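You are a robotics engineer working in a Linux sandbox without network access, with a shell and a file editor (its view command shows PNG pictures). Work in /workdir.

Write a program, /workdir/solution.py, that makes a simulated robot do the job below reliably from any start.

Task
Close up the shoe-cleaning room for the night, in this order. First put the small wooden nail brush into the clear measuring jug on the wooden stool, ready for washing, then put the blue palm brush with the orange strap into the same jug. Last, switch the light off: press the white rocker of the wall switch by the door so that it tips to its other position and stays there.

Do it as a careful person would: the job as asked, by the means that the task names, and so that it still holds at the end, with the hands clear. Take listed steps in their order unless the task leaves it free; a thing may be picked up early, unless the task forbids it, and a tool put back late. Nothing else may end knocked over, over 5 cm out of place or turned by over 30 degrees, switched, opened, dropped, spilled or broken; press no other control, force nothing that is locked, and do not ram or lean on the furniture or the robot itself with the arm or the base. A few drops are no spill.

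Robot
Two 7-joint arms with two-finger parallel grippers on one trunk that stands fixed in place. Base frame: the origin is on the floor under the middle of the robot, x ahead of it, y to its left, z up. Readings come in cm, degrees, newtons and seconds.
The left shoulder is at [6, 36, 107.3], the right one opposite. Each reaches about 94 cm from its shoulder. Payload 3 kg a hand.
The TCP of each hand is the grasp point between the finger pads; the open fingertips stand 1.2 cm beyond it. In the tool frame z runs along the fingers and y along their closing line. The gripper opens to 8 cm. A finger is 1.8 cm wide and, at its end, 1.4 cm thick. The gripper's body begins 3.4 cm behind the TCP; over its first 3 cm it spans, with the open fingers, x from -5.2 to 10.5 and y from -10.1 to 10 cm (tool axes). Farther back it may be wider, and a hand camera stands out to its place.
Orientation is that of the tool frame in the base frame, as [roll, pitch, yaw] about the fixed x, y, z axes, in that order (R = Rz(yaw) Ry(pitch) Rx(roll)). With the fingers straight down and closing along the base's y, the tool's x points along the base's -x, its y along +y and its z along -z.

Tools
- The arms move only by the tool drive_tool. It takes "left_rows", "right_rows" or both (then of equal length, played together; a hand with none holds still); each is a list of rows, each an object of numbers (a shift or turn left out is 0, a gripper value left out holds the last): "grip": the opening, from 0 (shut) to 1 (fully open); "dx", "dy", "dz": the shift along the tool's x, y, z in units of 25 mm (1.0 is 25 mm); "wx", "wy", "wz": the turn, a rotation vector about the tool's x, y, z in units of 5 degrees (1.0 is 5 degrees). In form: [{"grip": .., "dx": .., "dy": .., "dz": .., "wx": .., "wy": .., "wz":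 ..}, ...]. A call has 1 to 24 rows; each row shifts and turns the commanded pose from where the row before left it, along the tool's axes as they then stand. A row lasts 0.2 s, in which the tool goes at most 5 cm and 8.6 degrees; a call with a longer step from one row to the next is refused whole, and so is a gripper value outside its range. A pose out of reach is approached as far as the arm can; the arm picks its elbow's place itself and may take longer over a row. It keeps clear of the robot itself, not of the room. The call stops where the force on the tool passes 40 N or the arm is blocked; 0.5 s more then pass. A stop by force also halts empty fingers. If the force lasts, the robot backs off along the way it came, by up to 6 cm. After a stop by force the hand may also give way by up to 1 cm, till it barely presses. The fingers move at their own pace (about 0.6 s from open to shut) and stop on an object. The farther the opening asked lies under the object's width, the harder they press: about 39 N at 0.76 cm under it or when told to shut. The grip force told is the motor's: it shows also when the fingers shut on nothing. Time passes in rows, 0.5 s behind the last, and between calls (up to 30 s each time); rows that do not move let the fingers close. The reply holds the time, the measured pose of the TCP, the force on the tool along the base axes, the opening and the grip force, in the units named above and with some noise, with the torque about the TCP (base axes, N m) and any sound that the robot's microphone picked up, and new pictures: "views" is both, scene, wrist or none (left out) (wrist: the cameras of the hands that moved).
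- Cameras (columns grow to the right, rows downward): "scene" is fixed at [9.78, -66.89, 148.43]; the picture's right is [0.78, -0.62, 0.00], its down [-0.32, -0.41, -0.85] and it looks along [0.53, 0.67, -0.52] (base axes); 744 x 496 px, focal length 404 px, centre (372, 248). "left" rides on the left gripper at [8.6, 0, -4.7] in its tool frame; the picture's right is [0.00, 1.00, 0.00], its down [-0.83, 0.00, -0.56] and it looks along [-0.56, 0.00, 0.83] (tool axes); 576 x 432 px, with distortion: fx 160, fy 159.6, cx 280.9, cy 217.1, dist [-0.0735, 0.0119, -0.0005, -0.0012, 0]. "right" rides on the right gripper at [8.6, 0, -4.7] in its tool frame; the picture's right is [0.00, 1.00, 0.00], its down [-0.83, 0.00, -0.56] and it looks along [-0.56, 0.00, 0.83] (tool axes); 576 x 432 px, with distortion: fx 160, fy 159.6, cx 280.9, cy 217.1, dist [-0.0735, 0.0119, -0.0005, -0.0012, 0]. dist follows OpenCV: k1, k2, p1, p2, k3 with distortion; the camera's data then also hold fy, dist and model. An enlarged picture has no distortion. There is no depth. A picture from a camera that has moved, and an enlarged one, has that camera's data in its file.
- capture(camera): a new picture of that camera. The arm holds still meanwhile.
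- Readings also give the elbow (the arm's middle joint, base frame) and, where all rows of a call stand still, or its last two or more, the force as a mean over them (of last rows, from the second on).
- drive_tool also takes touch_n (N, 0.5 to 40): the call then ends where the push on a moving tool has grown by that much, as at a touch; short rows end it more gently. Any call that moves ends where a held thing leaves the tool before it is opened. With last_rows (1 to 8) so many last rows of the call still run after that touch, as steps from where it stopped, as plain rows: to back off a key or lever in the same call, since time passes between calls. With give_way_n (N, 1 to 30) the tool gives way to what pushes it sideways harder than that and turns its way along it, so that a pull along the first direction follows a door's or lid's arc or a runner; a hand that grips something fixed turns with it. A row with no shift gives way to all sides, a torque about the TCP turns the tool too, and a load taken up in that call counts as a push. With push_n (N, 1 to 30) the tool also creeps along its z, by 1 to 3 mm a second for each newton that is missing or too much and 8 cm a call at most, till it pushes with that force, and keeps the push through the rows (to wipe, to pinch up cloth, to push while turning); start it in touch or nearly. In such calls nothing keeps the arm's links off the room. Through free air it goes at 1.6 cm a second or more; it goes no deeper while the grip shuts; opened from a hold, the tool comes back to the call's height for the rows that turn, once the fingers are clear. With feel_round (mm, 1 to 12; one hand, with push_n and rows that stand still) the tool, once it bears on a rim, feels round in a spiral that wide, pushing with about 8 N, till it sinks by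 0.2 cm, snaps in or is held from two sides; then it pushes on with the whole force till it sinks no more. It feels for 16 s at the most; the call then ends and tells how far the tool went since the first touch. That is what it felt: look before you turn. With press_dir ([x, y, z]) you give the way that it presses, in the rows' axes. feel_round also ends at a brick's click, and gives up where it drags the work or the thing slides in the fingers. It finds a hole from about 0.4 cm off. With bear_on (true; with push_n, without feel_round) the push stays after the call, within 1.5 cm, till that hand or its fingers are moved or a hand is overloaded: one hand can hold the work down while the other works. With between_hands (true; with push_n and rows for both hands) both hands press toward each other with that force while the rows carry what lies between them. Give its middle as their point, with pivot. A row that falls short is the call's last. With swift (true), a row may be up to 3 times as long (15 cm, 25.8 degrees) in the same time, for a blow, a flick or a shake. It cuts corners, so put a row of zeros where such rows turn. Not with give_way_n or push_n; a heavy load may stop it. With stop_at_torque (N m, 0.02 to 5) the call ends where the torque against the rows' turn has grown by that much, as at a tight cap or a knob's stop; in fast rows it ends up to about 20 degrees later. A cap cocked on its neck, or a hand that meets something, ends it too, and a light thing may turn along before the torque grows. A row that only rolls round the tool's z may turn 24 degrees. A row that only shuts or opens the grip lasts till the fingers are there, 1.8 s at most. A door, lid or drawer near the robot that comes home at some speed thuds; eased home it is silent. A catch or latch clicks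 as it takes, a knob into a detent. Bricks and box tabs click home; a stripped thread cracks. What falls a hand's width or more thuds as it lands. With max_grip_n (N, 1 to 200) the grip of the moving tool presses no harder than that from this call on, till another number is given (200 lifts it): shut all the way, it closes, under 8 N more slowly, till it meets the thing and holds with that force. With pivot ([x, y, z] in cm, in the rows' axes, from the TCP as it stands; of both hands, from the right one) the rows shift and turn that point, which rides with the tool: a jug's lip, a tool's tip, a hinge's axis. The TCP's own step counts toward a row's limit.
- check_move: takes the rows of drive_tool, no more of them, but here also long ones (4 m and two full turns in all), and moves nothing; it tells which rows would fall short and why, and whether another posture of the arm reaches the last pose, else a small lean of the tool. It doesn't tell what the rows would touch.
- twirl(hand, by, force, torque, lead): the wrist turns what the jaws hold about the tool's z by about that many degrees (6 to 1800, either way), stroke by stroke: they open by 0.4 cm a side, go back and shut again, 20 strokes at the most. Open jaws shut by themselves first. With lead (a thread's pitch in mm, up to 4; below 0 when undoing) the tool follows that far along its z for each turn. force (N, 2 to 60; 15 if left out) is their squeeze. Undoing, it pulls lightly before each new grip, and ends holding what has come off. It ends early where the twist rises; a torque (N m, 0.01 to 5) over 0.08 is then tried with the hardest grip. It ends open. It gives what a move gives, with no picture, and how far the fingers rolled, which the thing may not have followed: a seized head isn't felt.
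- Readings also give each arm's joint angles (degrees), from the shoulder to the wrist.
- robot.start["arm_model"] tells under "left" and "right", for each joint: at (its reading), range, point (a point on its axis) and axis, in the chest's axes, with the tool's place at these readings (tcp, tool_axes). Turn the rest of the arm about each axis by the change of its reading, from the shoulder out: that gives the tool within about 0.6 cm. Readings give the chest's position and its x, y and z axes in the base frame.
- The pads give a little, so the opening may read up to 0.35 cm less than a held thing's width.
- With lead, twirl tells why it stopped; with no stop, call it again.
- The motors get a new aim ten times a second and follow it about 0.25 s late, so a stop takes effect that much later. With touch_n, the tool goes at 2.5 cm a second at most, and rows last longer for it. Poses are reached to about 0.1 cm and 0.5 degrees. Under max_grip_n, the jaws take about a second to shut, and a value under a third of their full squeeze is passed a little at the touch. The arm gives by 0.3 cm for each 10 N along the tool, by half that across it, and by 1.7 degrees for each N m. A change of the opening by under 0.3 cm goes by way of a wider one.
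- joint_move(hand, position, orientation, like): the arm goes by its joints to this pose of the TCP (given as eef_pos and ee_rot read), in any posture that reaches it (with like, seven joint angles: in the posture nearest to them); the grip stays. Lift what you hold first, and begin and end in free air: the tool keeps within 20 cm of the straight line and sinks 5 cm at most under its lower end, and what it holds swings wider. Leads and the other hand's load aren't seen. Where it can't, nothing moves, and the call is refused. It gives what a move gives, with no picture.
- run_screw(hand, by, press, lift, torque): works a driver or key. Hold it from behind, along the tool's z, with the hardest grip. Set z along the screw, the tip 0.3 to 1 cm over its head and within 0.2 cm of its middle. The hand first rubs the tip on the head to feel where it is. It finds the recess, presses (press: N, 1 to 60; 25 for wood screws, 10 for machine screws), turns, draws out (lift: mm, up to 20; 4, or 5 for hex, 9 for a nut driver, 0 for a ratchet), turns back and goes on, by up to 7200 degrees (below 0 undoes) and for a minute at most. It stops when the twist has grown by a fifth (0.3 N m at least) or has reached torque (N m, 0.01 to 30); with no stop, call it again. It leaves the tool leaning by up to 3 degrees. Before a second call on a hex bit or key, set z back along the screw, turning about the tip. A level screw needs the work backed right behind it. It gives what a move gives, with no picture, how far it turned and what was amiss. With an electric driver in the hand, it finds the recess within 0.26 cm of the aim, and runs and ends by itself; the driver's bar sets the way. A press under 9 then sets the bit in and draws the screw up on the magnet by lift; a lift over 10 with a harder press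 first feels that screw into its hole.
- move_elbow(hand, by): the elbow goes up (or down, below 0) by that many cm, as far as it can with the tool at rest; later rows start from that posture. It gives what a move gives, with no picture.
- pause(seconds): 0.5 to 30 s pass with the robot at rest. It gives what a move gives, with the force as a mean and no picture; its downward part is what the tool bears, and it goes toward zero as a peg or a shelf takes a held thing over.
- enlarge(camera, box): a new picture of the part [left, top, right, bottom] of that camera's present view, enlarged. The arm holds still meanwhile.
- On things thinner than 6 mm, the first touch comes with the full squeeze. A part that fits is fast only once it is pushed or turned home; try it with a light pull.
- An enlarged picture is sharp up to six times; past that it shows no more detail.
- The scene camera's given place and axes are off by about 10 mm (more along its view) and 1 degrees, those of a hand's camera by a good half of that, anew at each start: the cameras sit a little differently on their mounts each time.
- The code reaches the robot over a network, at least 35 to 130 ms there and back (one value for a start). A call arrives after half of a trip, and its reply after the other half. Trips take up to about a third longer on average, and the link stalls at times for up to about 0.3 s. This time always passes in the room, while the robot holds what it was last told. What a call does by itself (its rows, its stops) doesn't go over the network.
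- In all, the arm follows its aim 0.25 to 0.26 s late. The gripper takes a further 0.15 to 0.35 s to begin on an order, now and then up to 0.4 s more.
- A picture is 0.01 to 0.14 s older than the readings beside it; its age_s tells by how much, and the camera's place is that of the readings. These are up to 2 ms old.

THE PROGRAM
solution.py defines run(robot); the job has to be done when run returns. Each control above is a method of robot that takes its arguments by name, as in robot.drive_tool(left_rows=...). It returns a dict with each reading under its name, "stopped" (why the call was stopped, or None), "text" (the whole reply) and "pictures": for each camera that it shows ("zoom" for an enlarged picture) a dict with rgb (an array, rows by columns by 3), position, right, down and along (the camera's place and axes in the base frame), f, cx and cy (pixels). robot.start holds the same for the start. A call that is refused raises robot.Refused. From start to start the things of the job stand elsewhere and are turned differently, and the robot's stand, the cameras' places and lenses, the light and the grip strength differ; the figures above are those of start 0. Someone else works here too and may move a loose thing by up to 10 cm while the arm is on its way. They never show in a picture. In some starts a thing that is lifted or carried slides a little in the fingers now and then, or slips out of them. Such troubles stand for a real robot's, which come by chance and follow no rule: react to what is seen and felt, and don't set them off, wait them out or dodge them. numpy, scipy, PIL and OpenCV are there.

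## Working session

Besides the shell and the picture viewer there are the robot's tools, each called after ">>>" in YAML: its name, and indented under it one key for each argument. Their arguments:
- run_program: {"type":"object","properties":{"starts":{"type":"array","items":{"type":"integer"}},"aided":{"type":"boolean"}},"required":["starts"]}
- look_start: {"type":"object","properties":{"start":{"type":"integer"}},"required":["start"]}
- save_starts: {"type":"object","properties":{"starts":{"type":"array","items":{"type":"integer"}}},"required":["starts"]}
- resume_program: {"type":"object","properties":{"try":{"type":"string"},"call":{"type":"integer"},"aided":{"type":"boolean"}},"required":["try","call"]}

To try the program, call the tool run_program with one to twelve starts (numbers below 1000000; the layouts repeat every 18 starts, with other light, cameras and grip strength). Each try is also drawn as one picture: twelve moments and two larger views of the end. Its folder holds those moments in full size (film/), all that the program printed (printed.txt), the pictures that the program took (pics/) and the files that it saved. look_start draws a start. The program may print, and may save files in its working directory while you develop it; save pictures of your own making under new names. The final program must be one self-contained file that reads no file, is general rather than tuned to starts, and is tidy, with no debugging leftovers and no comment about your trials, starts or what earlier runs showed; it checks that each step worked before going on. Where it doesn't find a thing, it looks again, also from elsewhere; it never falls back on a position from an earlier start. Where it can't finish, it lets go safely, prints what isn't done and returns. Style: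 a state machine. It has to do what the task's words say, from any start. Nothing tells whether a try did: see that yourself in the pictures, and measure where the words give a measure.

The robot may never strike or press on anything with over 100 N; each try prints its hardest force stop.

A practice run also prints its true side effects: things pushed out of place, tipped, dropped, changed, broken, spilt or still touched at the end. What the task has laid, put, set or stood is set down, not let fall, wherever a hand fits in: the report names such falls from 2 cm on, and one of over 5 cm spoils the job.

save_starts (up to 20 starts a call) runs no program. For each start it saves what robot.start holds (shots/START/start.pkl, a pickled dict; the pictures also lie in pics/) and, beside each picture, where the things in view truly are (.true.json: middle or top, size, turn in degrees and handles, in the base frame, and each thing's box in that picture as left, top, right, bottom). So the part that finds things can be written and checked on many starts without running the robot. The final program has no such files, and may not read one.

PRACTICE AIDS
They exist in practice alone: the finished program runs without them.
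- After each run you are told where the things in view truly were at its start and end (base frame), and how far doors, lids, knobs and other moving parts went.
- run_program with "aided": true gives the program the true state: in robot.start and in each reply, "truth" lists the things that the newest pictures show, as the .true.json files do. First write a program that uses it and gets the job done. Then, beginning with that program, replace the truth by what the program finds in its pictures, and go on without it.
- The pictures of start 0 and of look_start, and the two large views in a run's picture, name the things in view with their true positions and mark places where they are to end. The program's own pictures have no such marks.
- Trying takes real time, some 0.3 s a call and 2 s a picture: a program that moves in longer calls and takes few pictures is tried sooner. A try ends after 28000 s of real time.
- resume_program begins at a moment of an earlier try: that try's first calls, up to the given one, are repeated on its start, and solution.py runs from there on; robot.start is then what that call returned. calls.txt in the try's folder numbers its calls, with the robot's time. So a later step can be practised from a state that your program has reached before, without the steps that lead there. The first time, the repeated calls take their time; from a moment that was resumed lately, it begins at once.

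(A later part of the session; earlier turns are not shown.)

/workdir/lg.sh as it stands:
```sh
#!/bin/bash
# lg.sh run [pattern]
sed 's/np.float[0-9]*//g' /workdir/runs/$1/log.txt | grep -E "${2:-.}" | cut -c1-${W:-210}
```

```bash
cd /workdir && for s in 102 138 174; do echo == $s; W=200 ./lg.sh 029_start$s 'cpu|EXP|!|TROUBLE|brush \[|jug \[[0-9]|grasp cost' | grep -v "joint_move"; done
```

```text
== 102
[23s c17] survey cpu 2.3 right [41.89, -29.85, 112.18] [-179.8, 0.3, -179.7] w 8.0 q [ 16 -35  -5 145  -3  70  12] aimerr [-0.11  0.15  0.18]
[33s c25] locate_switch cpu 0.6 right [56.46, -32.63, 125.42] [-179.7, 45.2, -179.7] w 8.0 q [  4 -31   0 140  -7  26   9] aimerr [-0.04  0.12  0.17]
[37s c35] take_stock cpu 0.7 right [41.92, -30.15, 112.26] [179.8, 0.2, -179.9] w 8.0 q [  7 -35   2 144   1  70   8] aimerr [-0.08 -0.15  0.26]
[37s c35]      jug [43.66  9.11] err [-0.04 -0.12] 1.0 tilt 0
[37s c35]      nail brush [ 28.12 -11.12  52.66] 91 up 1.0 err [ 0.02 -0.02] 0.8 true z 51.7 0
[37s c35]      palm brush [26.87 19.47 51.91] 139 up 1.0 err [-0.03 -0.03] 0.2 true z 51.4 0
[46s c40] approach cpu 0.6 left [28.04, -11.29, 69.89] [-170.9, -29.7, 96.1] w 6.69 q [ 53  50  13 101 -13  61  -8] aimerr [-0.08 -0.17 -0.04]
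[46s c40]      grasp cost 5.1 [ 28.12 -11.12  52.84] tilt 31
[46s c40]      jug [43.66  9.11] err [-0.04 -0.12] 1.0 tilt 0
[46s c40]      nail brush [ 28.12 -11.12  52.66] 91 up 1.0 err [ 0.02 -0.02] 0.8 true z 51.7 0
[46s c40]      palm brush [26.87 19.47 51.91] 139 up 1.0 err [-0.03 -0.03] 0.2 true z 51.4 0
[55s c56] close_in cpu 3.0 left [28.32, -11.17, 56.2] [-170.9, -29.8, 96.1] w 6.69 q [ 55  71  10  87 -15  56  -8] aimerr [ 0.13 -0.07 -0.14]
[55s c56]      jug [43.66  9.06] err [-0.04 -0.17] 2.4 tilt 0
[55s c56]      nail brush [ 22.37 -17.85  52.63] 107 up 1.0 err [0.17 0.05] -0.7 true z 51.7 0
[55s c56]      palm brush [26.87 19.47 51.91] 139 up 1.0 err [-0.03 -0.03] 0.2 true z 51.4 0
[55s c56] approach cpu 0.5 left [28.32, -11.17, 56.2] [-170.9, -29.8, 96.1] w 6.69 q [ 55  71  10  87 -15  56  -8] aimerr [ 0.13 -0.07 -0.14]
[55s c56]      jug [43.66  9.06] err [-0.04 -0.17] 2.4 tilt 0
[55s c56]      nail brush [ 22.37 -17.85  52.63] 107 up 1.0 err [0.17 0.05] -0.7 true z 51.7 0
[55s c56]      palm brush [26.87 19.47 51.91] 139 up 1.0 err [-0.03 -0.03] 0.2 true z 51.4 0
[90s c71]    ! drive_tool stopped in row 13 (left hand): the force on the tool changed by as much as was asked; the commanded pose now lies on the row's line, as far along as the tool got None {'left'
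[91s c72] push_clear cpu 10.0 left [25.35, -20.75, 52.43] [180.0, 30.1, -30.1] w 8.0 q [  44   92   34   60  -26   62 -139] aimerr [-0.08 -0.09 -0.05]
[91s c72]      ! push cost 15.1 shift [-1.78  5.73  0.  ] expect [ 22.91 -16.25  52.63] 122
[91s c72]      jug [43.71  9.06] err [ 0.01 -0.17] 2.4 tilt 0
[91s c72]      nail brush [ 22.43 -17.92  52.55] 107 up 1.0 err [ 0.03 -2.22] -8.9 true z 51.7 0
[91s c72]      palm brush [26.87 19.47 51.91] 139 up 1.0 err [-0.03 -0.03] 0.2 true z 51.4 0
[102s c83] take_stock cpu 0.8 left [41.87, 29.84, 112.34] [-180.0, 0.0, 180.0] w 8.0 q [  3 -35   6 144   4  71   6] aimerr [-0.13 -0.16  0.34]
[102s c83]      jug [43.66  9.16] err [-0.04 -0.07] 1.7 tilt 0
[102s c83]      nail brush [ 22.45 -15.69  52.64] 116 up 1.0 err [0.05 0.01] -0.2 true z 51.7 0
[102s c83]      palm brush [26.86 19.5  51.9 ] 139 up 1.0 err [-0.04 -0.  ] 0.3 true z 51.4 0
[110s c87] approach cpu 0.6 right [23.58, -18.06, 69.9] [-169.0, -44.4, 128.1] w 6.66 q [-44  55  39 158 -29  20  72] aimerr [-0.07  0.12 -0.04]
[110s c87]      grasp cost 15.5 [ 23.65 -18.18  52.85] tilt 46
[110s c87]      jug [43.66  9.16] err [-0.04 -0.07] 1.7 tilt 0
[110s c87]      nail brush [ 22.45 -15.69  52.64] 116 up 1.0 err [0.05 0.01] -0.2 true z 51.7 0
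[110s c87]      palm brush [26.86 19.5  51.9 ] 139 up 1.0 err [-0.04 -0.  ] 0.3 true z 51.4 0
[122s c101] close_in cpu 2.1 right [23.65, -18.23, 52.99] [-169.0, -44.5, 128.1] w 6.66 q [-29  80  22 134 -34  13  67] aimerr [ 0.03 -0.06  0.14]
[122s c101]      jug [43.56  9.31] err [-0.14  0.08] -1.2 tilt 0
[122s c101]      nail brush [ 22.42 -15.69  52.68] 116 up 1.0 err [0.02 0.01] -0.1 true z 51.7 0
[122s c101]      palm brush [26.86 19.5  51.9 ] 139 up 1.0 err [-0.04 -0.  ] 0.3 true z 51.4 0
[125s c103] pick_up cpu 0.1 right [25.1, -18.22, 55.71] [-168.6, -44.6, 127.8] w 3.6 q [-31  76  24 137 -32  16  67] aimerr [-0.02 -0.05 -0.14]
[125s c103]      jug [43.56  9.31] err [-0.14  0.08] -1.2 tilt 0
[125s c103]      palm brush [26.86 19.5  51.9 ] 139 up 1.0 err [-0.04 -0.  ] 0.3 true z 51.4 0
[132s c106] carry cpu 0.1 right [44.18, 9.16, 74.9] [-180.0, 9.9, 170.3] w 3.6 q [ 42  39   7 117 -35  23  89] aimerr [-0.11  0.09 -0.15]
[132s c106]      jug [43.56  9.31] err [-0.14  0.08] -1.2 tilt 0
[132s c106]      palm brush [26.86 19.5  51.9 ] 139 up 1.0 err [-0.04 -0.  ] 0.3 true z 51.4 0
[132s c112] take_aim cpu 0.7 right [44.18, 9.16, 74.9] [-180.0, 9.9, 170.3] w 3.6 q [ 42  39   7 117 -35  23  89] aimerr [-0.11  0.09 -0.15]
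[132s c112]      jug [43.61  9.21] err [-0.09 -0.02] 0.8 tilt 0
[132s c112]      palm brush [26.86 19.5  51.9 ] 139 up 1.0 err [-0.04 -0.  ] 0.3 true z 51.4 0
[145s c120] put_in cpu 0.5 right [44.43, 9.08, 66.79] [-180.0, 9.8, 170.3] w 4.25 q [ 45  51   3 110 -38  17  92] aimerr [0.06 0.08 0.14]
[145s c120]      jug [43.66  9.21] err [-0.24 -0.14] 1.8 tilt 0
[145s c120]      palm brush [26.86 19.5  51.9 ] 139 up 1.0 err [-0.04 -0.  ] 0.3 true z 51.4 0
[147s c125] check_jug cpu 0.2 right [44.35, 8.88, 72.63] [-180.0, 9.8, 170.3] w 7.98 q [ 43  42   6 115 -36  21  90] aimerr [-0.02 -0.12 -0.02]
[147s c125]      jug [43.66  9.21] err [-0.24 -0.14] 1.8 tilt 0
[147s c125]      palm brush [26.86 19.5  51.9 ] 139 up 1.0 err [-0.04 -0.  ] 0.3 true z 51.4 0
[152s c135] take_stock cpu 0.9 right [42.18, -29.93, 112.13] [-179.8, -0.1, -179.8] w 7.98 q [ -1 -35   9 144   5  71   4] aimerr [0.18 0.07 0.13]
[152s c135]      jug [43.91  9.31] err [ 0.01 -0.04] 1.1 tilt 0
[152s c135]      palm brush [26.85 19.5  51.9 ] 139 up 1.0 err [-0.05  0.  ] 0.2 true z 51.4 0
[164s c140] approach cpu 0.6 left [25.4, 21.01, 69.06] [-179.9, 30.2, -20.7] w 8.0 q [   0   34   22  155  -27   26 -150] aimerr [ 0.16  0.11 -0.12]
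[164s c140]      grasp cost 8.0 [25.24 20.9  52.18] tilt 30
[164s c140]      jug [43.91  9.31] err [ 0.01 -0.04] 1.1 tilt 0
[164s c140]      palm brush [26.85 19.5  51.9 ] 139 up 1.0 err [-0.05  0.  ] 0.2 true z 51.4 0
[176s c154] close_in cpu 2.0 left [25.23, 20.8, 52.27] [-179.9, 29.8, -20.8] w 8.0 q [  15   66    7  133  -35   13 -145] aimerr [-0.1  -0.06  0.09]
[176s c154]      jug [43.96  9.26] err [ 0.06 -0.09] 2.5 tilt 0
[176s c154]      palm brush [26.93 19.46 51.82] 139 up 1.0 err [ 0.03 -0.04] -0.1 true z 51.4 0
[179s c156] pick_up cpu 0.1 left [25.27, 20.76, 55.15] [-179.9, 30.3, -20.8] w 5.2 q [  13   61    9  137  -35   15 -145] aimerr [-0.06 -0.1  -0.03]
[179s c156]      jug [43.96  9.26] err [ 0.06 -0.09] 2.5 tilt 0
[183s c158] carry cpu 0.1 left [42.56, 9.31, 70.23] [179.6, 0.0, -5.3] w 5.2 q [  22   36    8  138  -34    7 -124] aimerr [-0.07 -0.07 -0.11]
[183s c158]      jug [43.96  9.26] err [ 0.06 -0.09] 2.5 tilt 0
[183s c164] take_aim cpu 0.7 left [42.56, 9.31, 70.23] [179.6, 0.0, -5.3] w 5.2 q [  22   36    8  138  -34    7 -124] aimerr [-0.07 -0.07 -0.11]
[183s c164]      jug [43.96  9.21] err [ 0.06 -0.14] 1.1 tilt 0
[185s c166] carry cpu 0.1 left [42.71, 9.75, 69.95] [-172.0, 0.1, -5.3] w 5.16 q [  30   36    3  136  -35   15 -119] aimerr [-0.02 -0.01  0.05]
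[185s c166]      jug [43.96  9.21] err [ 0.06 -0.14] 1.1 tilt 0
[185s c172] take_aim cpu 0.8 left [42.71, 9.75, 69.95] [-172.0, 0.1, -5.3] w 5.16 q [  30   36    3  136  -35   15 -119] aimerr [-0.02 -0.01  0.05]
[185s c172]      jug [43.91  9.16] err [ 0.01 -0.19] 1.1 tilt 0
[192s c178]    ! drive_tool None thud {'left': ([42.71, 9.73, 65.78], 5.91)}
[194s c179] put_in cpu 0.6 left [42.79, 9.77, 69.84] [-172.1, 0.1, -5.3] w 5.91 q [  29   36    3  135  -36   15 -118] aimerr [0.08 0.04 0.19]
[194s c179]      jug [43.96  9.21] err [-0.04 -0.14] 1.1 tilt 0
[196s c184] check_jug cpu 0.5 left [42.51, 9.79, 75.62] [-172.1, 0.0, -5.4] w 7.99 q [  24   26    9  140  -32   21 -122] aimerr [-0.2   0.06 -0.03]
[196s c184]      jug [43.96  9.21] err [-0.04 -0.14] 1.1 tilt 0
[205s c195] take_stock cpu 1.1 left [41.88, 29.66, 111.8] [-180.0, 0.1, -179.7] w 7.99 q [  1 -35   8 145   5  70   6] aimerr [-0.12 -0.34 -0.2 ]
[205s c195]      jug [43.96  9.36] err [-0.04  0.01] 1.1 tilt 0
[221s c207]    ! drive_tool None click {'right': ([71.89, -20.06, 120.73], 0.0)}
[227s c210] press_switch cpu 0.0 right [42.04, -30.1, 111.61] [180.0, 0.5, -179.9] w 0.0 q [ -6 -36  14 145   8  70   2] aimerr [ 0.04 -0.1  -0.39]
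[227s c210]      jug [43.96  9.36] err [-0.04  0.01] 1.1 tilt 0
== 138
[24s c17] survey cpu 2.6 right [42.0, -30.0, 112.03] [179.8, 0.2, -179.9] w 8.0 q [ 11 -35  -1 145  -1  70  10] aimerr [0.   0.   0.03]
[35s c25] locate_switch cpu 0.6 right [56.39, -32.83, 125.24] [179.8, 45.0, 179.9] w 8.0 q [  0 -31   4 140  -1  26   5] aimerr [-0.11 -0.08 -0.01]
[39s c35] take_stock cpu 0.7 right [41.91, -30.1, 112.01] [-179.9, 0.3, -180.0] w 8.0 q [  2 -35   6 145   4  70   6] aimerr [-0.09 -0.1   0.01]
[39s c35]      jug [43.6   9.21] err [-0.1  -0.02] 0.3 tilt 0
[39s c35]      nail brush [ 28.15 -11.1   52.43] 91 up 1.0 err [0.05 0.  ] 0.9 true z 51.7 0
[39s c35]      palm brush [26.81 19.49 51.73] 140 up 1.0 err [-0.09 -0.01] 0.7 true z 51.4 0
[49s c40] approach cpu 0.5 left [28.14, -10.95, 69.8] [-170.8, -29.6, 96.4] w 6.7 q [ 49  51  16 102 -16  61  -6] aimerr [-0.01  0.15  0.09]
[49s c40]      grasp cost 5.0 [ 28.15 -11.1   52.61] tilt 31
[49s c40]      jug [43.6   9.21] err [-0.1  -0.02] 0.3 tilt 0
[49s c40]      nail brush [ 28.15 -11.1   52.43] 91 up 1.0 err [0.05 0.  ] 0.9 true z 51.7 0
[49s c40]      palm brush [26.81 19.49 51.73] 140 up 1.0 err [-0.09 -0.01] 0.7 true z 51.4 0
[58s c56] close_in cpu 2.2 left [28.21, -11.08, 56.24] [-170.8, -29.6, 96.4] w 6.7 q [ 53  71  13  87 -18  56  -6] aimerr [0.08 0.01 0.13]
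[58s c56]      jug [43.6   9.21] err [-0.1  -0.02] 0.3 tilt 0
[58s c56]      nail brush [ 28.08 -20.69  50.92] 84 up -1.0 err [-0.42 -0.79] -5.4 true z 51.7 0
[58s c56]      palm brush [26.81 19.49 51.73] 140 up 1.0 err [-0.09 -0.01] 0.7 true z 51.4 0
[73s c67] approach cpu 0.6 left [28.5, -17.85, 68.97] [179.8, 30.0, -76.1] w 6.7 q [  38   69   40   82  -43   77 -165] aimerr [0.11 0.09 0.01]
[73s c67]      grasp cost 16.5 [ 28.39 -17.94  51.96] tilt 30
[73s c67]      jug [43.6   9.21] err [-0.1  -0.02] 0.3 tilt 0
[73s c67]      nail brush [ 28.08 -20.69  50.92] 84 up -1.0 err [-0.42 -0.79] -5.4 true z 51.7 0
[73s c67]      palm brush [26.81 19.49 51.73] 140 up 1.0 err [-0.09 -0.01] 0.7 true z 51.4 0
[86s c84] close_in cpu 2.4 left [28.6, -18.53, 52.23] [179.8, 30.0, -79.0] w 6.7 q [  50   94   33   53  -46   74 -174] aimerr [0.12 0.09 0.03]
[86s c84]      jug [43.6   9.21] err [-0.1  -0.02] -0.4 tilt 0
[86s c84]      nail brush [ 28.5  -20.01  52.3 ] 91 up 1.0 err [ 0.   -0.11] 1.9 true z 51.7 0
[86s c84]      palm brush [26.81 19.49 51.73] 140 up 1.0 err [-0.09 -0.01] 0.7 true z 51.4 0
[90s c86] pick_up cpu 0.1 left [29.07, -18.49, 55.2] [179.8, 30.0, -79.0] w 3.57 q [  47   89   33   60  -46   74 -172] aimerr [ 0.09  0.13 -0.  ]
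[90s c86]      jug [43.6   9.21] err [-0.1  -0.02] -0.4 tilt 0
[90s c86]      palm brush [26.81 19.49 51.73] 140 up 1.0 err [-0.09 -0.01] 0.7 true z 51.4 0
[96s c89] carry cpu 0.1 left [42.66, 9.49, 71.29] [-179.8, -9.7, -5.0] w 3.57 q [ 20  35   6 135 -82   7 -79] aimerr [-0.01  0.19  0.05]
[96s c89]      jug [43.6   9.21] err [-0.1  -0.02] -0.4 tilt 0
[96s c89]      palm brush [26.81 19.49 51.73] 140 up 1.0 err [-0.09 -0.01] 0.7 true z 51.4 0
[96s c95] take_aim cpu 0.7 left [42.66, 9.49, 71.29] [-179.8, -9.7, -5.0] w 3.57 q [ 20  35   6 135 -82   7 -79] aimerr [-0.01  0.19  0.05]
[96s c95]      jug [43.6   9.26] err [-0.1   0.03] -0.4 tilt 0
[96s c95]      palm brush [26.81 19.49 51.73] 140 up 1.0 err [-0.09 -0.01] 0.7 true z 51.4 0
[106s c101]    ! drive_tool None thud {'left': ([42.35, 9.45, 63.71], 4.25)}
[108s c102] put_in cpu 0.5 left [42.35, 9.51, 67.74] [-179.8, -9.7, -5.0] w 4.25 q [ 23  42   3 130 -92   6 -68] aimerr [-0.06  0.17  0.07]
[108s c102]      jug [43.6   9.21] err [-0.7   0.08] -0.4 tilt 0
[108s c102]      palm brush [26.81 19.49 51.73] 140 up 1.0 err [-0.09 -0.01] 0.7 true z 51.4 0
[110s c107] check_jug cpu 0.2 left [42.38, 9.49, 73.85] [-179.8, -9.7, -5.1] w 8.0 q [ 18  30   8 139 -75   8 -85] aimerr [-0.03  0.15  0.18]
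[110s c107]      jug [43.6   9.21] err [-0.7   0.08] -0.4 tilt 0
[110s c107]      palm brush [26.81 19.49 51.73] 140 up 1.0 err [-0.09 -0.01] 0.7 true z 51.4 0
[119s c118] take_stock cpu 0.9 left [42.1, 30.18, 111.76] [-179.6, 0.3, 179.9] w 8.0 q [-20 -38  25 144  16  72  -6] aimerr [ 0.1   0.18 -0.24]
[119s c118]      jug [44.3   9.16] err [-0.    0.03] 1.0 tilt 0
[119s c118]      palm brush [26.82 19.5  51.76] 140 up 1.0 err [-0.08  0.  ] 0.8 true z 51.4 0
[128s c122] approach cpu 0.5 left [25.82, 20.37, 68.94] [179.8, -30.2, 139.8] w 8.0 q [ -1  37  27 151 -44  34  30] aimerr [-0.19  0.18 -0.02]
[128s c122]      grasp cost 6.8 [26.01 20.19 51.96] tilt 30
[128s c122]      jug [44.3   9.16] err [-0.    0.03] 1.0 tilt 0
[128s c122]      palm brush [26.82 19.5  51.76] 140 up 1.0 err [-0.08  0.  ] 0.8 true z 51.4 0
[141s c136] close_in cpu 2.0 left [25.97, 20.15, 52.04] [-179.7, -29.9, 139.0] w 8.0 q [ 13  67  11 128 -57  24  39] aimerr [-0.08 -0.03  0.08]
[141s c136]      jug [44.25  9.16] err [-0.05  0.03] 1.0 tilt 0
[141s c136]      palm brush [26.85 19.48 51.82] 139 up 1.0 err [-0.05 -0.02] 0.2 true z 51.4 0
[144s c138] pick_up cpu 0.1 left [25.9, 20.24, 55.01] [-179.7, -30.0, 139.0] w 4.87 q [ 12  62  12 133 -56  25  38] aimerr [-0.15  0.06  0.05]
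[144s c138]      jug [44.25  9.16] err [-0.05  0.03] 1.0 tilt 0
[149s c140] carry cpu 0.1 left [43.56, 9.66, 70.45] [180.0, 0.1, 145.1] w 4.86 q [  6  39  19 134 -55  15  41] aimerr [-0.1   0.09 -0.02]
[149s c140]      jug [44.25  9.16] err [-0.05  0.03] 1.0 tilt 0
[149s c146] take_aim cpu 0.7 left [43.56, 9.66, 70.45] [180.0, 0.1, 145.1] w 4.86 q [  6  39  19 134 -55  15  41] aimerr [-0.1   0.09 -0.02]
[149s c146]      jug [44.4   9.06] err [ 0.1  -0.07] 1.0 tilt 0
[160s c153] put_in cpu 1.2 left [43.68, 9.5, 68.44] [180.0, 0.1, 145.1] w 5.54 q [ 10  42  16 132 -57  13  43] aimerr [-0.11 -0.02  0.02]
[160s c153]      jug [44.25  9.16] err [-0.15  0.06] -0.7 tilt 0
[162s c158] check_jug cpu 0.2 left [43.71, 9.5, 74.49] [180.0, 0.2, 145.1] w 8.02 q [  2  32  25 138 -48  18  35] aimerr [-0.08 -0.02  0.07]
[162s c158]      jug [44.25  9.16] err [-0.15  0.06] -0.7 tilt 0
[166s c168] take_stock cpu 0.9 left [41.93, 30.1, 112.05] [-179.7, -0.1, -179.9] w 8.02 q [-22 -39  26 144  17  73  -6] aimerr [-0.07  0.1   0.05]
[166s c168]      jug [44.35  9.16] err [-0.05  0.06] 0.0 tilt 0
[185s c182]    ! drive_tool None click {'right': ([71.99, -20.13, 120.74], 0.0)}
[192s c185] press_switch cpu 0.0 right [41.88, -30.08, 112.07] [179.8, 0.0, 179.8] w 0.0 q [ -2 -36  10 145   6  71   4] aimerr [-0.12 -0.08  0.07]
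[192s c185]      jug [44.35  9.16] err [-0.05  0.06] 0.0 tilt 0
== 174
[24s c17] survey cpu 2.3 right [42.04, -29.91, 112.02] [179.9, 0.1, -179.9] w 8.04 q [ 16 -35  -6 144  -3  70  12] aimerr [0.04 0.09 0.02]
[34s c25] locate_switch cpu 0.6 right [57.35, -32.92, 124.98] [179.9, 44.9, -179.9] w 8.04 q [  4 -29   0 139  -6  25   8] aimerr [ 0.1   0.08 -0.02]
[38s c35] take_stock cpu 0.7 right [42.09, -29.93, 112.03] [-180.0, 0.0, 179.8] w 8.04 q [  7 -35   2 144   2  70   8] aimerr [0.09 0.07 0.03]
[38s c35]      jug [43.71  9.11] err [ 0.01 -0.12] 0.3 tilt 0
[38s c35]      nail brush [ 28.19 -11.12  52.29] 91 up 1.0 err [ 0.09 -0.02] 0.6 true z 51.7 0
[38s c35]      palm brush [26.93 19.45 51.59] 139 up 1.0 err [ 0.03 -0.05] 0.3 true z 51.4 0
[47s c39] approach cpu 0.6 left [28.18, -11.17, 69.6] [-170.7, -29.9, 95.8] w 6.7 q [ 52  51  14 101 -14  61  -8] aimerr [-0.01 -0.05 -0.  ]
[47s c39]      grasp cost 4.9 [ 28.19 -11.12  52.51] tilt 31
[47s c39]      jug [43.71  9.11] err [ 0.01 -0.12] 0.3 tilt 0
[47s c39]      nail brush [ 28.19 -11.12  52.29] 91 up 1.0 err [ 0.09 -0.02] 0.6 true z 51.7 0
[47s c39]      palm brush [26.93 19.45 51.59] 139 up 1.0 err [ 0.03 -0.05] 0.3 true z 51.4 0
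[60s c53] close_in cpu 2.9 left [28.09, -11.14, 52.54] [-170.7, -29.9, 95.8] w 6.7 q [ 55  77  11  81 -16  56  -8] aimerr [-0.01 -0.04  0.03]
[60s c53]      jug [43.66  9.01] err [-0.04 -0.22] 0.3 tilt 0
[60s c53]      nail brush [ 28.1  -11.1   52.39] 91 up 1.0 err [-0. -0.] 0.5 true z 51.7 0
[60s c53]      palm brush [26.93 19.45 51.59] 139 up 1.0 err [ 0.03 -0.05] 0.3 true z 51.4 0
[64s c55]   TROUBLE Trouble('the nail brush is not in the fingers')
[64s c55] pick_up cpu 0.1 left [28.13, -11.09, 55.52] [-170.7, -29.9, 95.8] w 2.93 q [ 54  72  11  86 -16  56  -8] aimerr [0.03 0.01 0.01]
[64s c55]      jug [43.66  9.01] err [-0.04 -0.22] 0.3 tilt 0
[64s c55]      palm brush [26.93 19.45 51.59] 139 up 1.0 err [ 0.03 -0.05] 0.3 true z 51.4 0
[65s c56]    ! drive_tool stopped in row 1 (left hand): the held thing left the tool; the commanded pose is now the measured one None {'left': ([28.13, -11.09, 55.52], 0.0)}
[67s c57] recover cpu 0.0 left [28.13, -11.1, 55.52] [-170.7, -29.9, 95.8] w 0.61 q [ 54  72  11  86 -16  56  -8] aimerr [0.03 0.   0.01]
[67s c57]      jug [43.66  9.01] err [-0.04 -0.22] 0.3 tilt 0
[67s c57]      palm brush [26.93 19.45 51.59] 139 up 1.0 err [ 0.03 -0.05] 0.3 true z 51.4 0
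[74s c68] take_stock cpu 0.8 left [42.14, 29.78, 112.17] [-180.0, -0.1, 179.8] w 0.61 q [ 18 -35  -7 144  -4  71  13] aimerr [ 0.14 -0.22  0.17]
[74s c68]      jug [43.71  9.11] err [ 0.01 -0.12] 0.3 tilt 0
[74s c68]      nail brush [ 27.52 -11.3   52.32] 99 up 1.0 err [0.12 0.  ] 0.2 true z 51.7 0
[74s c68]      palm brush [26.93 19.45 51.59] 139 up 1.0 err [ 0.03 -0.05] -0.1 true z 51.4 0
[84s c73] approach cpu 0.6 left [27.9, -12.63, 69.35] [-171.0, -30.0, 104.6] w 6.67 q [ 48  54  18  98 -13  62  -1] aimerr [ 0.16  0.03 -0.25]
[84s c73]      grasp cost 5.5 [ 27.74 -12.66  52.51] tilt 31
[84s c73]      jug [43.71  9.11] err [ 0.01 -0.12] 0.3 tilt 0
[84s c73]      nail brush [ 27.52 -11.3   52.32] 99 up 1.0 err [0.12 0.  ] 0.2 true z 51.7 0
[84s c73]      palm brush [26.93 19.45 51.59] 139 up 1.0 err [ 0.03 -0.05] -0.1 true z 51.4 0
[97s c87] close_in cpu 2.9 left [27.59, -12.6, 52.61] [-170.7, -29.6, 104.5] w 6.67 q [ 53  78  14  78 -15  56  -2] aimerr [-0.06  0.01  0.1 ]
[97s c87]      jug [43.71  8.96] err [ 0.01 -0.27] 1.7 tilt 0
[97s c87]      nail brush [ 27.43 -11.24  52.41] 99 up 1.0 err [0.03 0.06] 0.1 true z 51.7 0
[97s c87]      palm brush [26.93 19.45 51.59] 139 up 1.0 err [ 0.03 -0.05] -0.1 true z 51.4 0
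[102s c89]    ! drive_tool stopped in row 4 (left hand): the held thing left the tool; the commanded pose is now the measured one None {'left': ([28.05, -12.59, 55.66], 0.01)}
[102s c89]   TROUBLE Trouble('the left hand did not get there: stopped in row 4 (left hand): the held thing left the tool; the commanded pose is now the measured one')
[102s c89] pick_up cpu 0.1 left [28.05, -12.59, 55.66] [-170.8, -29.5, 104.5] w 0.01 q [ 52  74  14  83 -15  57  -2] aimerr [0. 0. 0.]
[102s c89]      jug [43.71  8.96] err [ 0.01 -0.27] 1.7 tilt 0
[102s c89]      palm brush [26.93 19.45 51.59] 139 up 1.0 err [ 0.03 -0.05] -0.1 true z 51.4 0
[104s c91] recover cpu 0.0 left [28.05, -12.59, 55.66] [-170.8, -29.5, 104.5] w 0.77 q [ 52  74  14  83 -15  57  -2] aimerr [0. 0. 0.]
[104s c91]      jug [43.71  8.96] err [ 0.01 -0.27] 1.7 tilt 0
[104s c91]      palm brush [26.93 19.45 51.59] 139 up 1.0 err [ 0.03 -0.05] -0.1 true z 51.4 0
[111s c102] take_stock cpu 0.8 left [42.13, 30.06, 112.06] [-179.7, -0.1, 179.9] w 0.77 q [ 17 -35  -6 144  -4  70  12] aimerr [0.13 0.06 0.06]
[111s c102]      jug [43.71  9.11] err [ 0.01 -0.12] 0.3 tilt 0
[111s c102]      nail brush [ 26.95 -11.5   52.31] 110 up 1.0 err [ 0.05 -0.1 ] 0.4 true z 51.7 0
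[111s c102]      palm brush [26.93 19.44 51.58] 139 up 1.0 err [ 0.03 -0.06] 0.3 true z 51.4 0
[120s c106] approach cpu 0.6 left [27.43, -12.79, 68.86] [-179.9, -30.0, 120.4] w 6.65 q [ 48  54  18  99 -14  61  14] aimerr [-0.    0.01  0.  ]
[120s c106]      grasp cost 4.2 [ 27.43 -12.8   52.21] tilt 30
[120s c106]      jug [43.71  9.11] err [ 0.01 -0.12] 0.3 tilt 0
[120s c106]      nail brush [ 26.95 -11.5   52.31] 110 up 1.0 err [ 0.05 -0.1 ] 0.4 true z 51.7 0
[120s c106]      palm brush [26.93 19.44 51.58] 139 up 1.0 err [ 0.03 -0.06] 0.3 true z 51.4 0
[133s c120] close_in cpu 2.7 left [27.44, -12.77, 52.35] [-179.9, -30.1, 119.9] w 6.65 q [ 53  79  14  78 -17  56  13] aimerr [ 0.08 -0.02  0.04]
[133s c120]      jug [43.76  9.06] err [ 0.06 -0.17] 1.7 tilt 0
[133s c120]      nail brush [ 26.88 -11.45  52.41] 110 up 1.0 err [-0.02 -0.05] 0.1 true z 51.7 0
[133s c120]      palm brush [26.93 19.44 51.58] 139 up 1.0 err [ 0.03 -0.06] 0.3 true z 51.4 0
[137s c122] pick_up cpu 0.1 left [27.84, -12.75, 55.37] [-179.9, -30.0, 119.9] w 3.58 q [ 52  74  14  83 -17  56  13] aimerr [-0.02  0.    0.06]
[137s c122]      jug [43.76  9.06] err [ 0.06 -0.17] 1.7 tilt 0
[137s c122]      palm brush [26.93 19.44 51.58] 139 up 1.0 err [ 0.03 -0.06] 0.3 true z 51.4 0
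[142s c124] carry cpu 0.1 left [44.32, 8.73, 72.99] [179.8, 9.9, 144.4] w 3.58 q [ 34  32  -3 143 -23  -6  19] aimerr [0.09 0.   0.12]
[142s c124]      jug [43.76  9.06] err [ 0.06 -0.17] 1.7 tilt 0
[142s c124]      palm brush [26.93 19.44 51.58] 139 up 1.0 err [ 0.03 -0.06] 0.3 true z 51.4 0
[142s c130] take_aim cpu 0.7 left [44.32, 8.73, 72.99] [179.8, 9.9, 144.4] w 3.58 q [ 34  32  -3 143 -23  -6  19] aimerr [0.09 0.   0.12]
[142s c130]      jug [43.81  9.11] err [ 0.11 -0.12] 1.7 tilt 0
[142s c130]      palm brush [26.93 19.44 51.58] 139 up 1.0 err [ 0.03 -0.06] 0.3 true z 51.4 0
[155s c138] put_in cpu 0.5 left [44.2, 8.9, 66.48] [-179.7, 10.0, 144.5] w 4.26 q [ 37  45  -6 137 -21 -13  18] aimerr [-0.01  0.04  0.16]
[155s c138]      jug [43.71  9.06] err [-0.39  0.03] 1.7 tilt 0
[155s c138]      palm brush [26.93 19.44 51.58] 139 up 1.0 err [ 0.03 -0.06] 0.3 true z 51.4 0
[157s c143] check_jug cpu 0.3 left [44.25, 8.92, 72.4] [-179.8, 10.0, 144.5] w 7.98 q [ 34  34  -3 143 -22  -7  18] aimerr [0.04 0.06 0.08]
[157s c143]      jug [43.71  9.06] err [-0.39  0.03] 1.7 tilt 0
[157s c143]      palm brush [26.93 19.44 51.58] 139 up 1.0 err [ 0.03 -0.06] 0.3 true z 51.4 0
[162s c153] take_stock cpu 0.9 left [42.03, 30.1, 112.28] [-179.7, -0.2, 179.9] w 7.98 q [  8 -35   1 144   1  71   8] aimerr [0.03 0.1  0.28]
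[162s c153]      jug [44.16  8.96] err [ 0.06 -0.07] 0.3 tilt 0
[162s c153]      palm brush [26.93 19.43 51.59] 139 up 1.0 err [ 0.03 -0.07] 0.3 true z 51.4 0
[175s c158] approach cpu 0.5 left [25.34, 21.0, 68.64] [-179.5, 30.0, -20.3] w 7.98 q [   4   35   20  155  -25   25 -151] aimerr [ 0.02  0.18 -0.22]
[175s c158]      grasp cost 7.0 [25.32 20.82 51.86] tilt 30
[175s c158]      jug [44.16  8.96] err [ 0.06 -0.07] 0.3 tilt 0
[175s c158]      palm brush [26.93 19.43 51.59] 139 up 1.0 err [ 0.03 -0.07] 0.3 true z 51.4 0
[188s c172] close_in cpu 2.1 left [25.13, 20.9, 51.76] [179.9, 30.0, -21.5] w 7.98 q [  17   67    6  133  -31   12 -149] aimerr [-0.12 -0.02 -0.1 ]
[188s c172]      jug [44.16  8.96] err [ 0.06 -0.07] 0.3 tilt 0
[188s c172]      palm brush [26.85 19.51 51.66] 139 up 1.0 err [-0.05  0.01] -0.4 true z 51.4 0
[191s c174] pick_up cpu 0.1 left [25.14, 20.9, 54.86] [179.9, 29.9, -21.6] w 5.19 q [  16   61    7  138  -31   13 -148] aimerr [-0.11 -0.02  0.  ]
[191s c174]      jug [44.16  8.96] err [ 0.06 -0.07] 0.3 tilt 0
[196s c176] carry cpu 0.1 left [42.83, 9.09, 69.86] [179.9, -0.1, -5.4] w 5.01 q [  24   36    6  138  -30    7 -126] aimerr [-0.05  0.01  0.02]
[196s c176]      jug [44.16  8.96] err [ 0.06 -0.07] 0.3 tilt 0
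[196s c182] take_aim cpu 0.8 left [42.83, 9.09, 69.86] [179.9, -0.1, -5.4] w 5.01 q [  24   36    6  138  -30    7 -126] aimerr [-0.05  0.01  0.02]
[196s c182]      jug [44.11  9.01] err [ 0.01 -0.02] 1.0 tilt 0
[205s c189] put_in cpu 0.6 left [42.83, 9.29, 68.73] [179.9, -0.2, -5.5] w 5.71 q [  25   38    5  137  -32    6 -124] aimerr [-0.04 -0.03 -0.09]
[205s c189]      jug [44.21  9.06] err [0.11 0.03] 1.0 tilt 0
[208s c194] check_jug cpu 0.4 left [42.77, 9.4, 74.69] [179.9, -0.3, -5.5] w 8.0 q [  19   28   11  142  -27   12 -129] aimerr [-0.1   0.08 -0.13]
[208s c194]      jug [44.21  9.06] err [0.11 0.03] 1.0 tilt 0
[216s c205] take_stock cpu 1.0 left [41.9, 29.96, 111.99] [-179.7, 0.0, 180.0] w 8.0 q [  1 -35   7 145   4  70   6] aimerr [-0.1  -0.04 -0.01]
[216s c205]      jug [44.16  9.01] err [ 0.06 -0.02] 0.3 tilt 0
[233s c217]    ! drive_tool None click {'right': ([72.0, -20.21, 120.58], 0.01)}
[240s c220] press_switch cpu 0.0 right [41.98, -29.9, 112.0] [179.8, 0.0, -180.0] w 0.01 q [  2 -35   6 145   4  70   6] aimerr [-0.02  0.1   0.  ]
[240s c220]      jug [44.16  9.01] err [ 0.06 -0.02] 0.3 tilt 0
```

View /workdir/runs/029_start102/film.png

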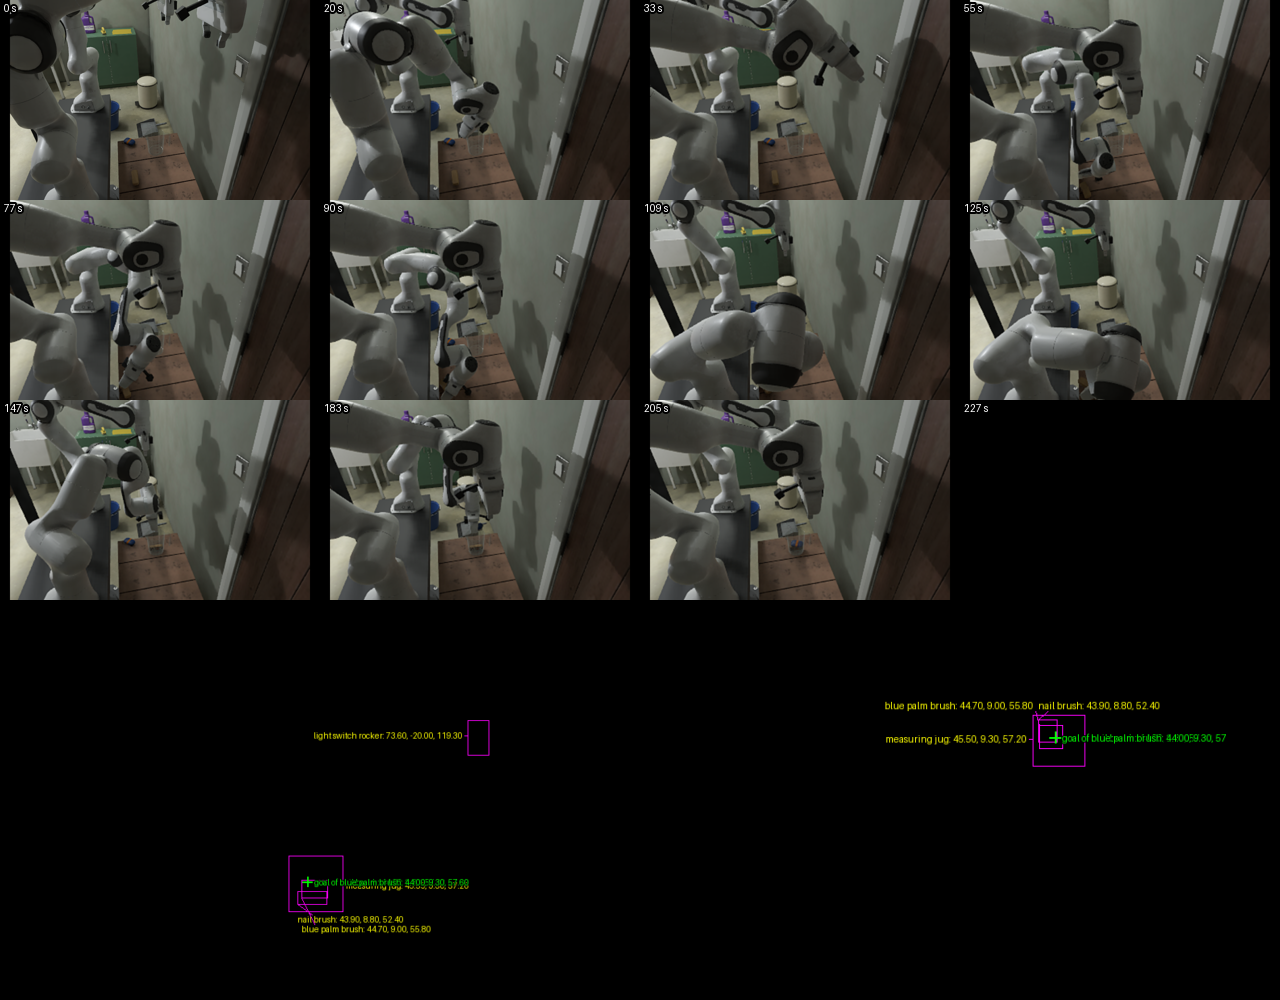

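```bash
cd /workdir && W=170 ./lg.sh 028_start102 'cpu|TROUBLE|palm brush \[' | head -40; sed -n 95,125p runs/028_start102/calls.txt | cut -c1-120
```

```text
[23s c17] survey cpu 2.9 right [41.97, -30.0, 111.97] [-180.0, 0.0, -179.9] w 8.0 q [ 16 -35  -6 145  -4  70  12] aimerr [-0.03  0.   -0.03]
[34s c25] locate_switch cpu 0.8 right [56.53, -32.79, 125.2] [179.3, 45.3, 179.8] w 8.0 q [  5 -31  -1 141  -6  25   8] aimerr [ 0.03  0.21 -0.05]
[38s c35] take_stock cpu 0.8 right [41.85, -30.23, 112.3] [-180.0, -0.1, -180.0] w 8.0 q [  7 -35   2 144   1  71   8] aimerr [-0.15 -0.23  0.3 ]
[38s c35]      palm brush [26.85 19.52 51.97] 139 up 1.0 err [-0.05  0.02] 0.3 true z 51.4 0
[47s c40] approach cpu 0.6 left [28.16, -11.33, 69.95] [-171.2, -29.6, 106.2] w 6.7 q [ 49  51  15 102 -10  60  -2] aimerr [ 0.08 -0.24 -0.08]
[47s c40]      palm brush [26.85 19.52 51.97] 139 up 1.0 err [-0.05  0.02] 0.3 true z 51.4 0
[60s c54] close_in cpu 3.2 left [27.98, -11.17, 53.05] [-170.6, -29.8, 105.5] w 6.7 q [ 53  76  12  82 -13  54  -3] aimerr [-0.26 -0.07  0.11]
[60s c54]      palm brush [26.85 19.52 51.97] 139 up 1.0 err [-0.05  0.02] 0.3 true z 51.4 0
[63s c56] pick_up cpu 0.1 left [28.28, -11.16, 55.97] [-170.8, -29.6, 105.6] w 3.58 q [ 52  71  12  87 -13  54  -3] aimerr [ 0.04 -0.06  0.03]
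[63s c56]      palm brush [26.85 19.52 51.97] 139 up 1.0 err [-0.05  0.02] 0.3 true z 51.4 0
[68s c58] carry cpu 0.1 left [43.35, 9.5, 72.62] [179.9, 10.0, 129.7] w 3.58 q [ 28  33   2 145 -19  -7  -1] aimerr [0.08 0.05 0.01]
[68s c58]      palm brush [26.85 19.52 51.97] 139 up 1.0 err [-0.05  0.02] 0.3 true z 51.4 0
[68s c64] take_aim cpu 0.7 left [43.35, 9.5, 72.62] [179.9, 10.0, 129.7] w 3.58 q [ 28  33   2 145 -19  -7  -1] aimerr [0.08 0.05 0.01]
[68s c64]      palm brush [26.85 19.52 51.97] 139 up 1.0 err [-0.05  0.02] 0.3 true z 51.4 0
[79s c71] put_in cpu 0.6 left [42.81, 9.74, 68.1] [179.7, 10.0, 129.2] w 4.29 q [ 32  41  -1 142 -18 -13  -2] aimerr [-0.06 -0.05  0.1 ]
[79s c71]      palm brush [26.85 19.52 51.97] 139 up 1.0 err [-0.05  0.02] 0.3 true z 51.4 0
[81s c76] check_jug cpu 0.5 left [42.73, 9.57, 74.15] [179.9, 10.0, 129.3] w 7.99 q [ 27  29   3 147 -19  -6  -2] aimerr [-0.14 -0.22  0.15]
[81s c76]      palm brush [26.85 19.52 51.97] 139 up 1.0 err [-0.05  0.02] 0.3 true z 51.4 0
[86s c86] take_stock cpu 1.2 left [42.08, 30.4, 111.88] [-179.8, 0.0, 179.9] w 7.99 q [  9 -35   0 145   0  70   8] aimerr [ 0.08  0.4  -0.12]
[86s c86]      palm brush [26.87 19.52 51.95] 139 up 1.0 err [-0.03  0.02] -0.0 true z 51.4 0
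[96s c92] approach cpu 0.5 right [28.54, 18.02, 69.08] [171.8, 0.0, -41.4] w 8.0 q [ 47  51  20 106 -24  35 -58] aimerr [ 0.06 -0.11 -0.61]
[96s c92]      palm brush [26.87 19.52 51.95] 139 up 1.0 err [-0.03  0.02] -0.0 true z 51.4 0
[103s c108] close_in cpu 2.3 right [28.38, 18.04, 56.23] [171.7, -0.1, -40.9] w 8.0 q [ 51  70  15  92 -27  30 -57] aimerr [-0.14 -0.1   0.05]
[103s c108]      palm brush [25.93 13.78 51.99] 138 up 1.0 err [ 0.13 -0.02] 0.1 true z 51.4 0
[103s c108] approach cpu 0.4 right [28.38, 18.04, 56.23] [171.7, -0.1, -40.9] w 8.0 q [ 51  70  15  92 -27  30 -57] aimerr [-0.14 -0.1   0.05]
[103s c108]      palm brush [25.93 13.78 51.99] 138 up 1.0 err [ 0.13 -0.02] 0.1 true z 51.4 0
[136s c125] push_clear cpu 8.7 right [28.05, 18.08, 52.53] [179.7, -30.3, -119.9] w 8.0 q [63 86  5 58 -2 66  7] aimerr [ 0.14  0.1  -0.06]
[136s c125]      palm brush [25.81 13.84 52.05] 138 up 1.0 err [-0.09  1.94] -0.9 true z 51.4 0
[146s c137] take_stock cpu 1.2 right [41.78, -30.02, 111.83] [179.9, 0.1, 179.9] w 8.0 q [  4 -35   5 145   3  70   7] aimerr [0. 0. 0.]
[146s c137]      palm brush [25.81 11.99 51.98] 139 up 1.0 err [-0.09  0.09] 0.2 true z 51.4 0
[146s c137] approach cpu 0.5 right [41.78, -30.02, 111.83] [179.9, 0.1, 179.9] w 8.0 q [  4 -35   5 145   3  70   7] aimerr [0. 0. 0.]
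[146s c137]      palm brush [25.81 11.99 51.98] 139 up 1.0 err [-0.09  0.09] 0.2 true z 51.4 0
[179s c152]   TROUBLE Trouble('the right hand did not get there: the arm fell short')
[179s c152] push_clear cpu 9.0 right [29.93, 19.52, 52.14] [179.9, 0.0, 149.8] w 8.0 q [ 54  77  11  86 -32  20 117] aimerr [0. 0. 0.]
[179s c152]      palm brush [25.69 11.98 52.01] 139 up 1.0 err [0.49 1.28] 12.3 true z 51.4 0
[180s c153] recover cpu 0.0 right [29.92, 19.53, 52.14] [179.9, 0.0, 149.8] w 8.0 q [ 54  77  11  86 -32  20 117] aimerr [-0.01  0.01  0.  ]
[180s c153]      palm brush [25.69 11.98 52.01] 139 up 1.0 err [0.49 1.28] 12.3 true z 51.4 0
[186s c164] take_stock cpu 1.1 right [42.37, -29.61, 112.08] [-179.8, 0.0, -179.9] w 8.0 q [ 21 -34  -9 144  -6  70  15] aimerr [0.37 0.39 0.08]
[186s c164]      palm brush [25.17 10.78 51.97] 127 up 1.0 err [-0.03  0.08] -0.0 true z 51.4 0
[186s c164] approach cpu 0.5 right [42.37, -29.61, 112.08] [-179.8, 0.0, -179.9] w 8.0 q [ 21 -34  -9 144  -6  70  15] aimerr [0.37 0.39 0.08]
95 95.7 s enlarge
96 96.3 s enlarge
97 96.3 s enlarge
98 96.4 s enlarge
99 103.2 s drive_tool
100 103.2 s enlarge
101 103.3 s enlarge
102 103.4 s enlarge
103 104.0 s enlarge
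104 104.0 s enlarge
105 104.1 s enlarge
106 104.2 s enlarge
107 104.3 s enlarge
108 104.4 s enlarge
109 113.4 s check_move
110 113.5 s check_move
111 113.6 s check_move
112 113.7 s check_move
113 119.2 s drive_tool
114 120.3 s drive_tool
115 121.1 s drive_tool
116 121.2 s enlarge
117 121.2 s enlarge
118 121.3 s enlarge
119 121.8 s enlarge
120 121.9 s enlarge
121 122.0 s enlarge
122 127.4 s drive_tool
123 131.6 s drive_tool
124 134.5 s drive_tool
125 135.9 s drive_tool
```

>>> resume_program:
  try: "028_start102"
  call: 137
  aided: true

```text
start 102: the program ran to its end; ended at 253 s after 106 calls; force stops 0; side effects: none; picture: runs/030_start102/film.png
truly, at the start (base frame, cm): nail brush middle [28.1, -11.1, 51.7], turned -90.0 degrees; measuring jug middle [45.2, 9.2, 57.2], turned -1.0 degrees; blue palm brush middle [26.9, 19.5, 51.4], turned -41.0 degrees; light switch rocker middle [73.6, -20.0, 119.3], turned to 7.0 degrees (shut -7.0, open 7.0)
truly, at the end (base frame, cm): nail brush middle [44.5, 9.1, 52.1], turned -30.0 degrees; measuring jug middle [45.9, 8.9, 57.2], turned -1.0 degrees; blue palm brush middle [45.3, 8.7, 55.2], turned -45.0 degrees; light switch rocker middle [73.6, -20.0, 119.3], turned to -6.9 degrees (shut -7.0, open 7.0)
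truly, parts that move: light switch rocker turns from -7 (shut) to 7 (open) degrees: 7 at the start, -6.9 to 7 on the way, -6.9 at the end
Done: both brushes are in the jug and the light is off.
```

>>> resume_program:
  try: "028_start102"
  call: 164
  aided: true

```text
start 102: the program ran to its end; ended at 298 s after 108 calls; force stops 0; side effects: none; picture: runs/031_start102/film.png
truly, at the start (base frame, cm): nail brush middle [28.1, -11.1, 51.7], turned -90.0 degrees; measuring jug middle [45.2, 9.2, 57.2], turned -1.0 degrees; blue palm brush middle [26.9, 19.5, 51.4], turned -41.0 degrees; light switch rocker middle [73.6, -20.0, 119.3], turned to 7.0 degrees (shut -7.0, open 7.0)
truly, at the end (base frame, cm): nail brush middle [44.5, 9.1, 52.1], turned -30.0 degrees; measuring jug middle [45.9, 8.9, 57.2], turned -1.0 degrees; blue palm brush middle [45.1, 8.4, 55.2], turned -75.0 degrees; light switch rocker middle [73.6, -20.0, 119.3], turned to -6.9 degrees (shut -7.0, open 7.0)
truly, parts that move: light switch rocker turns from -7 (shut) to 7 (open) degrees: 7 at the start, -6.9 to 7 on the way, -6.9 at the end
Done: both brushes are in the jug and the light is off.
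```

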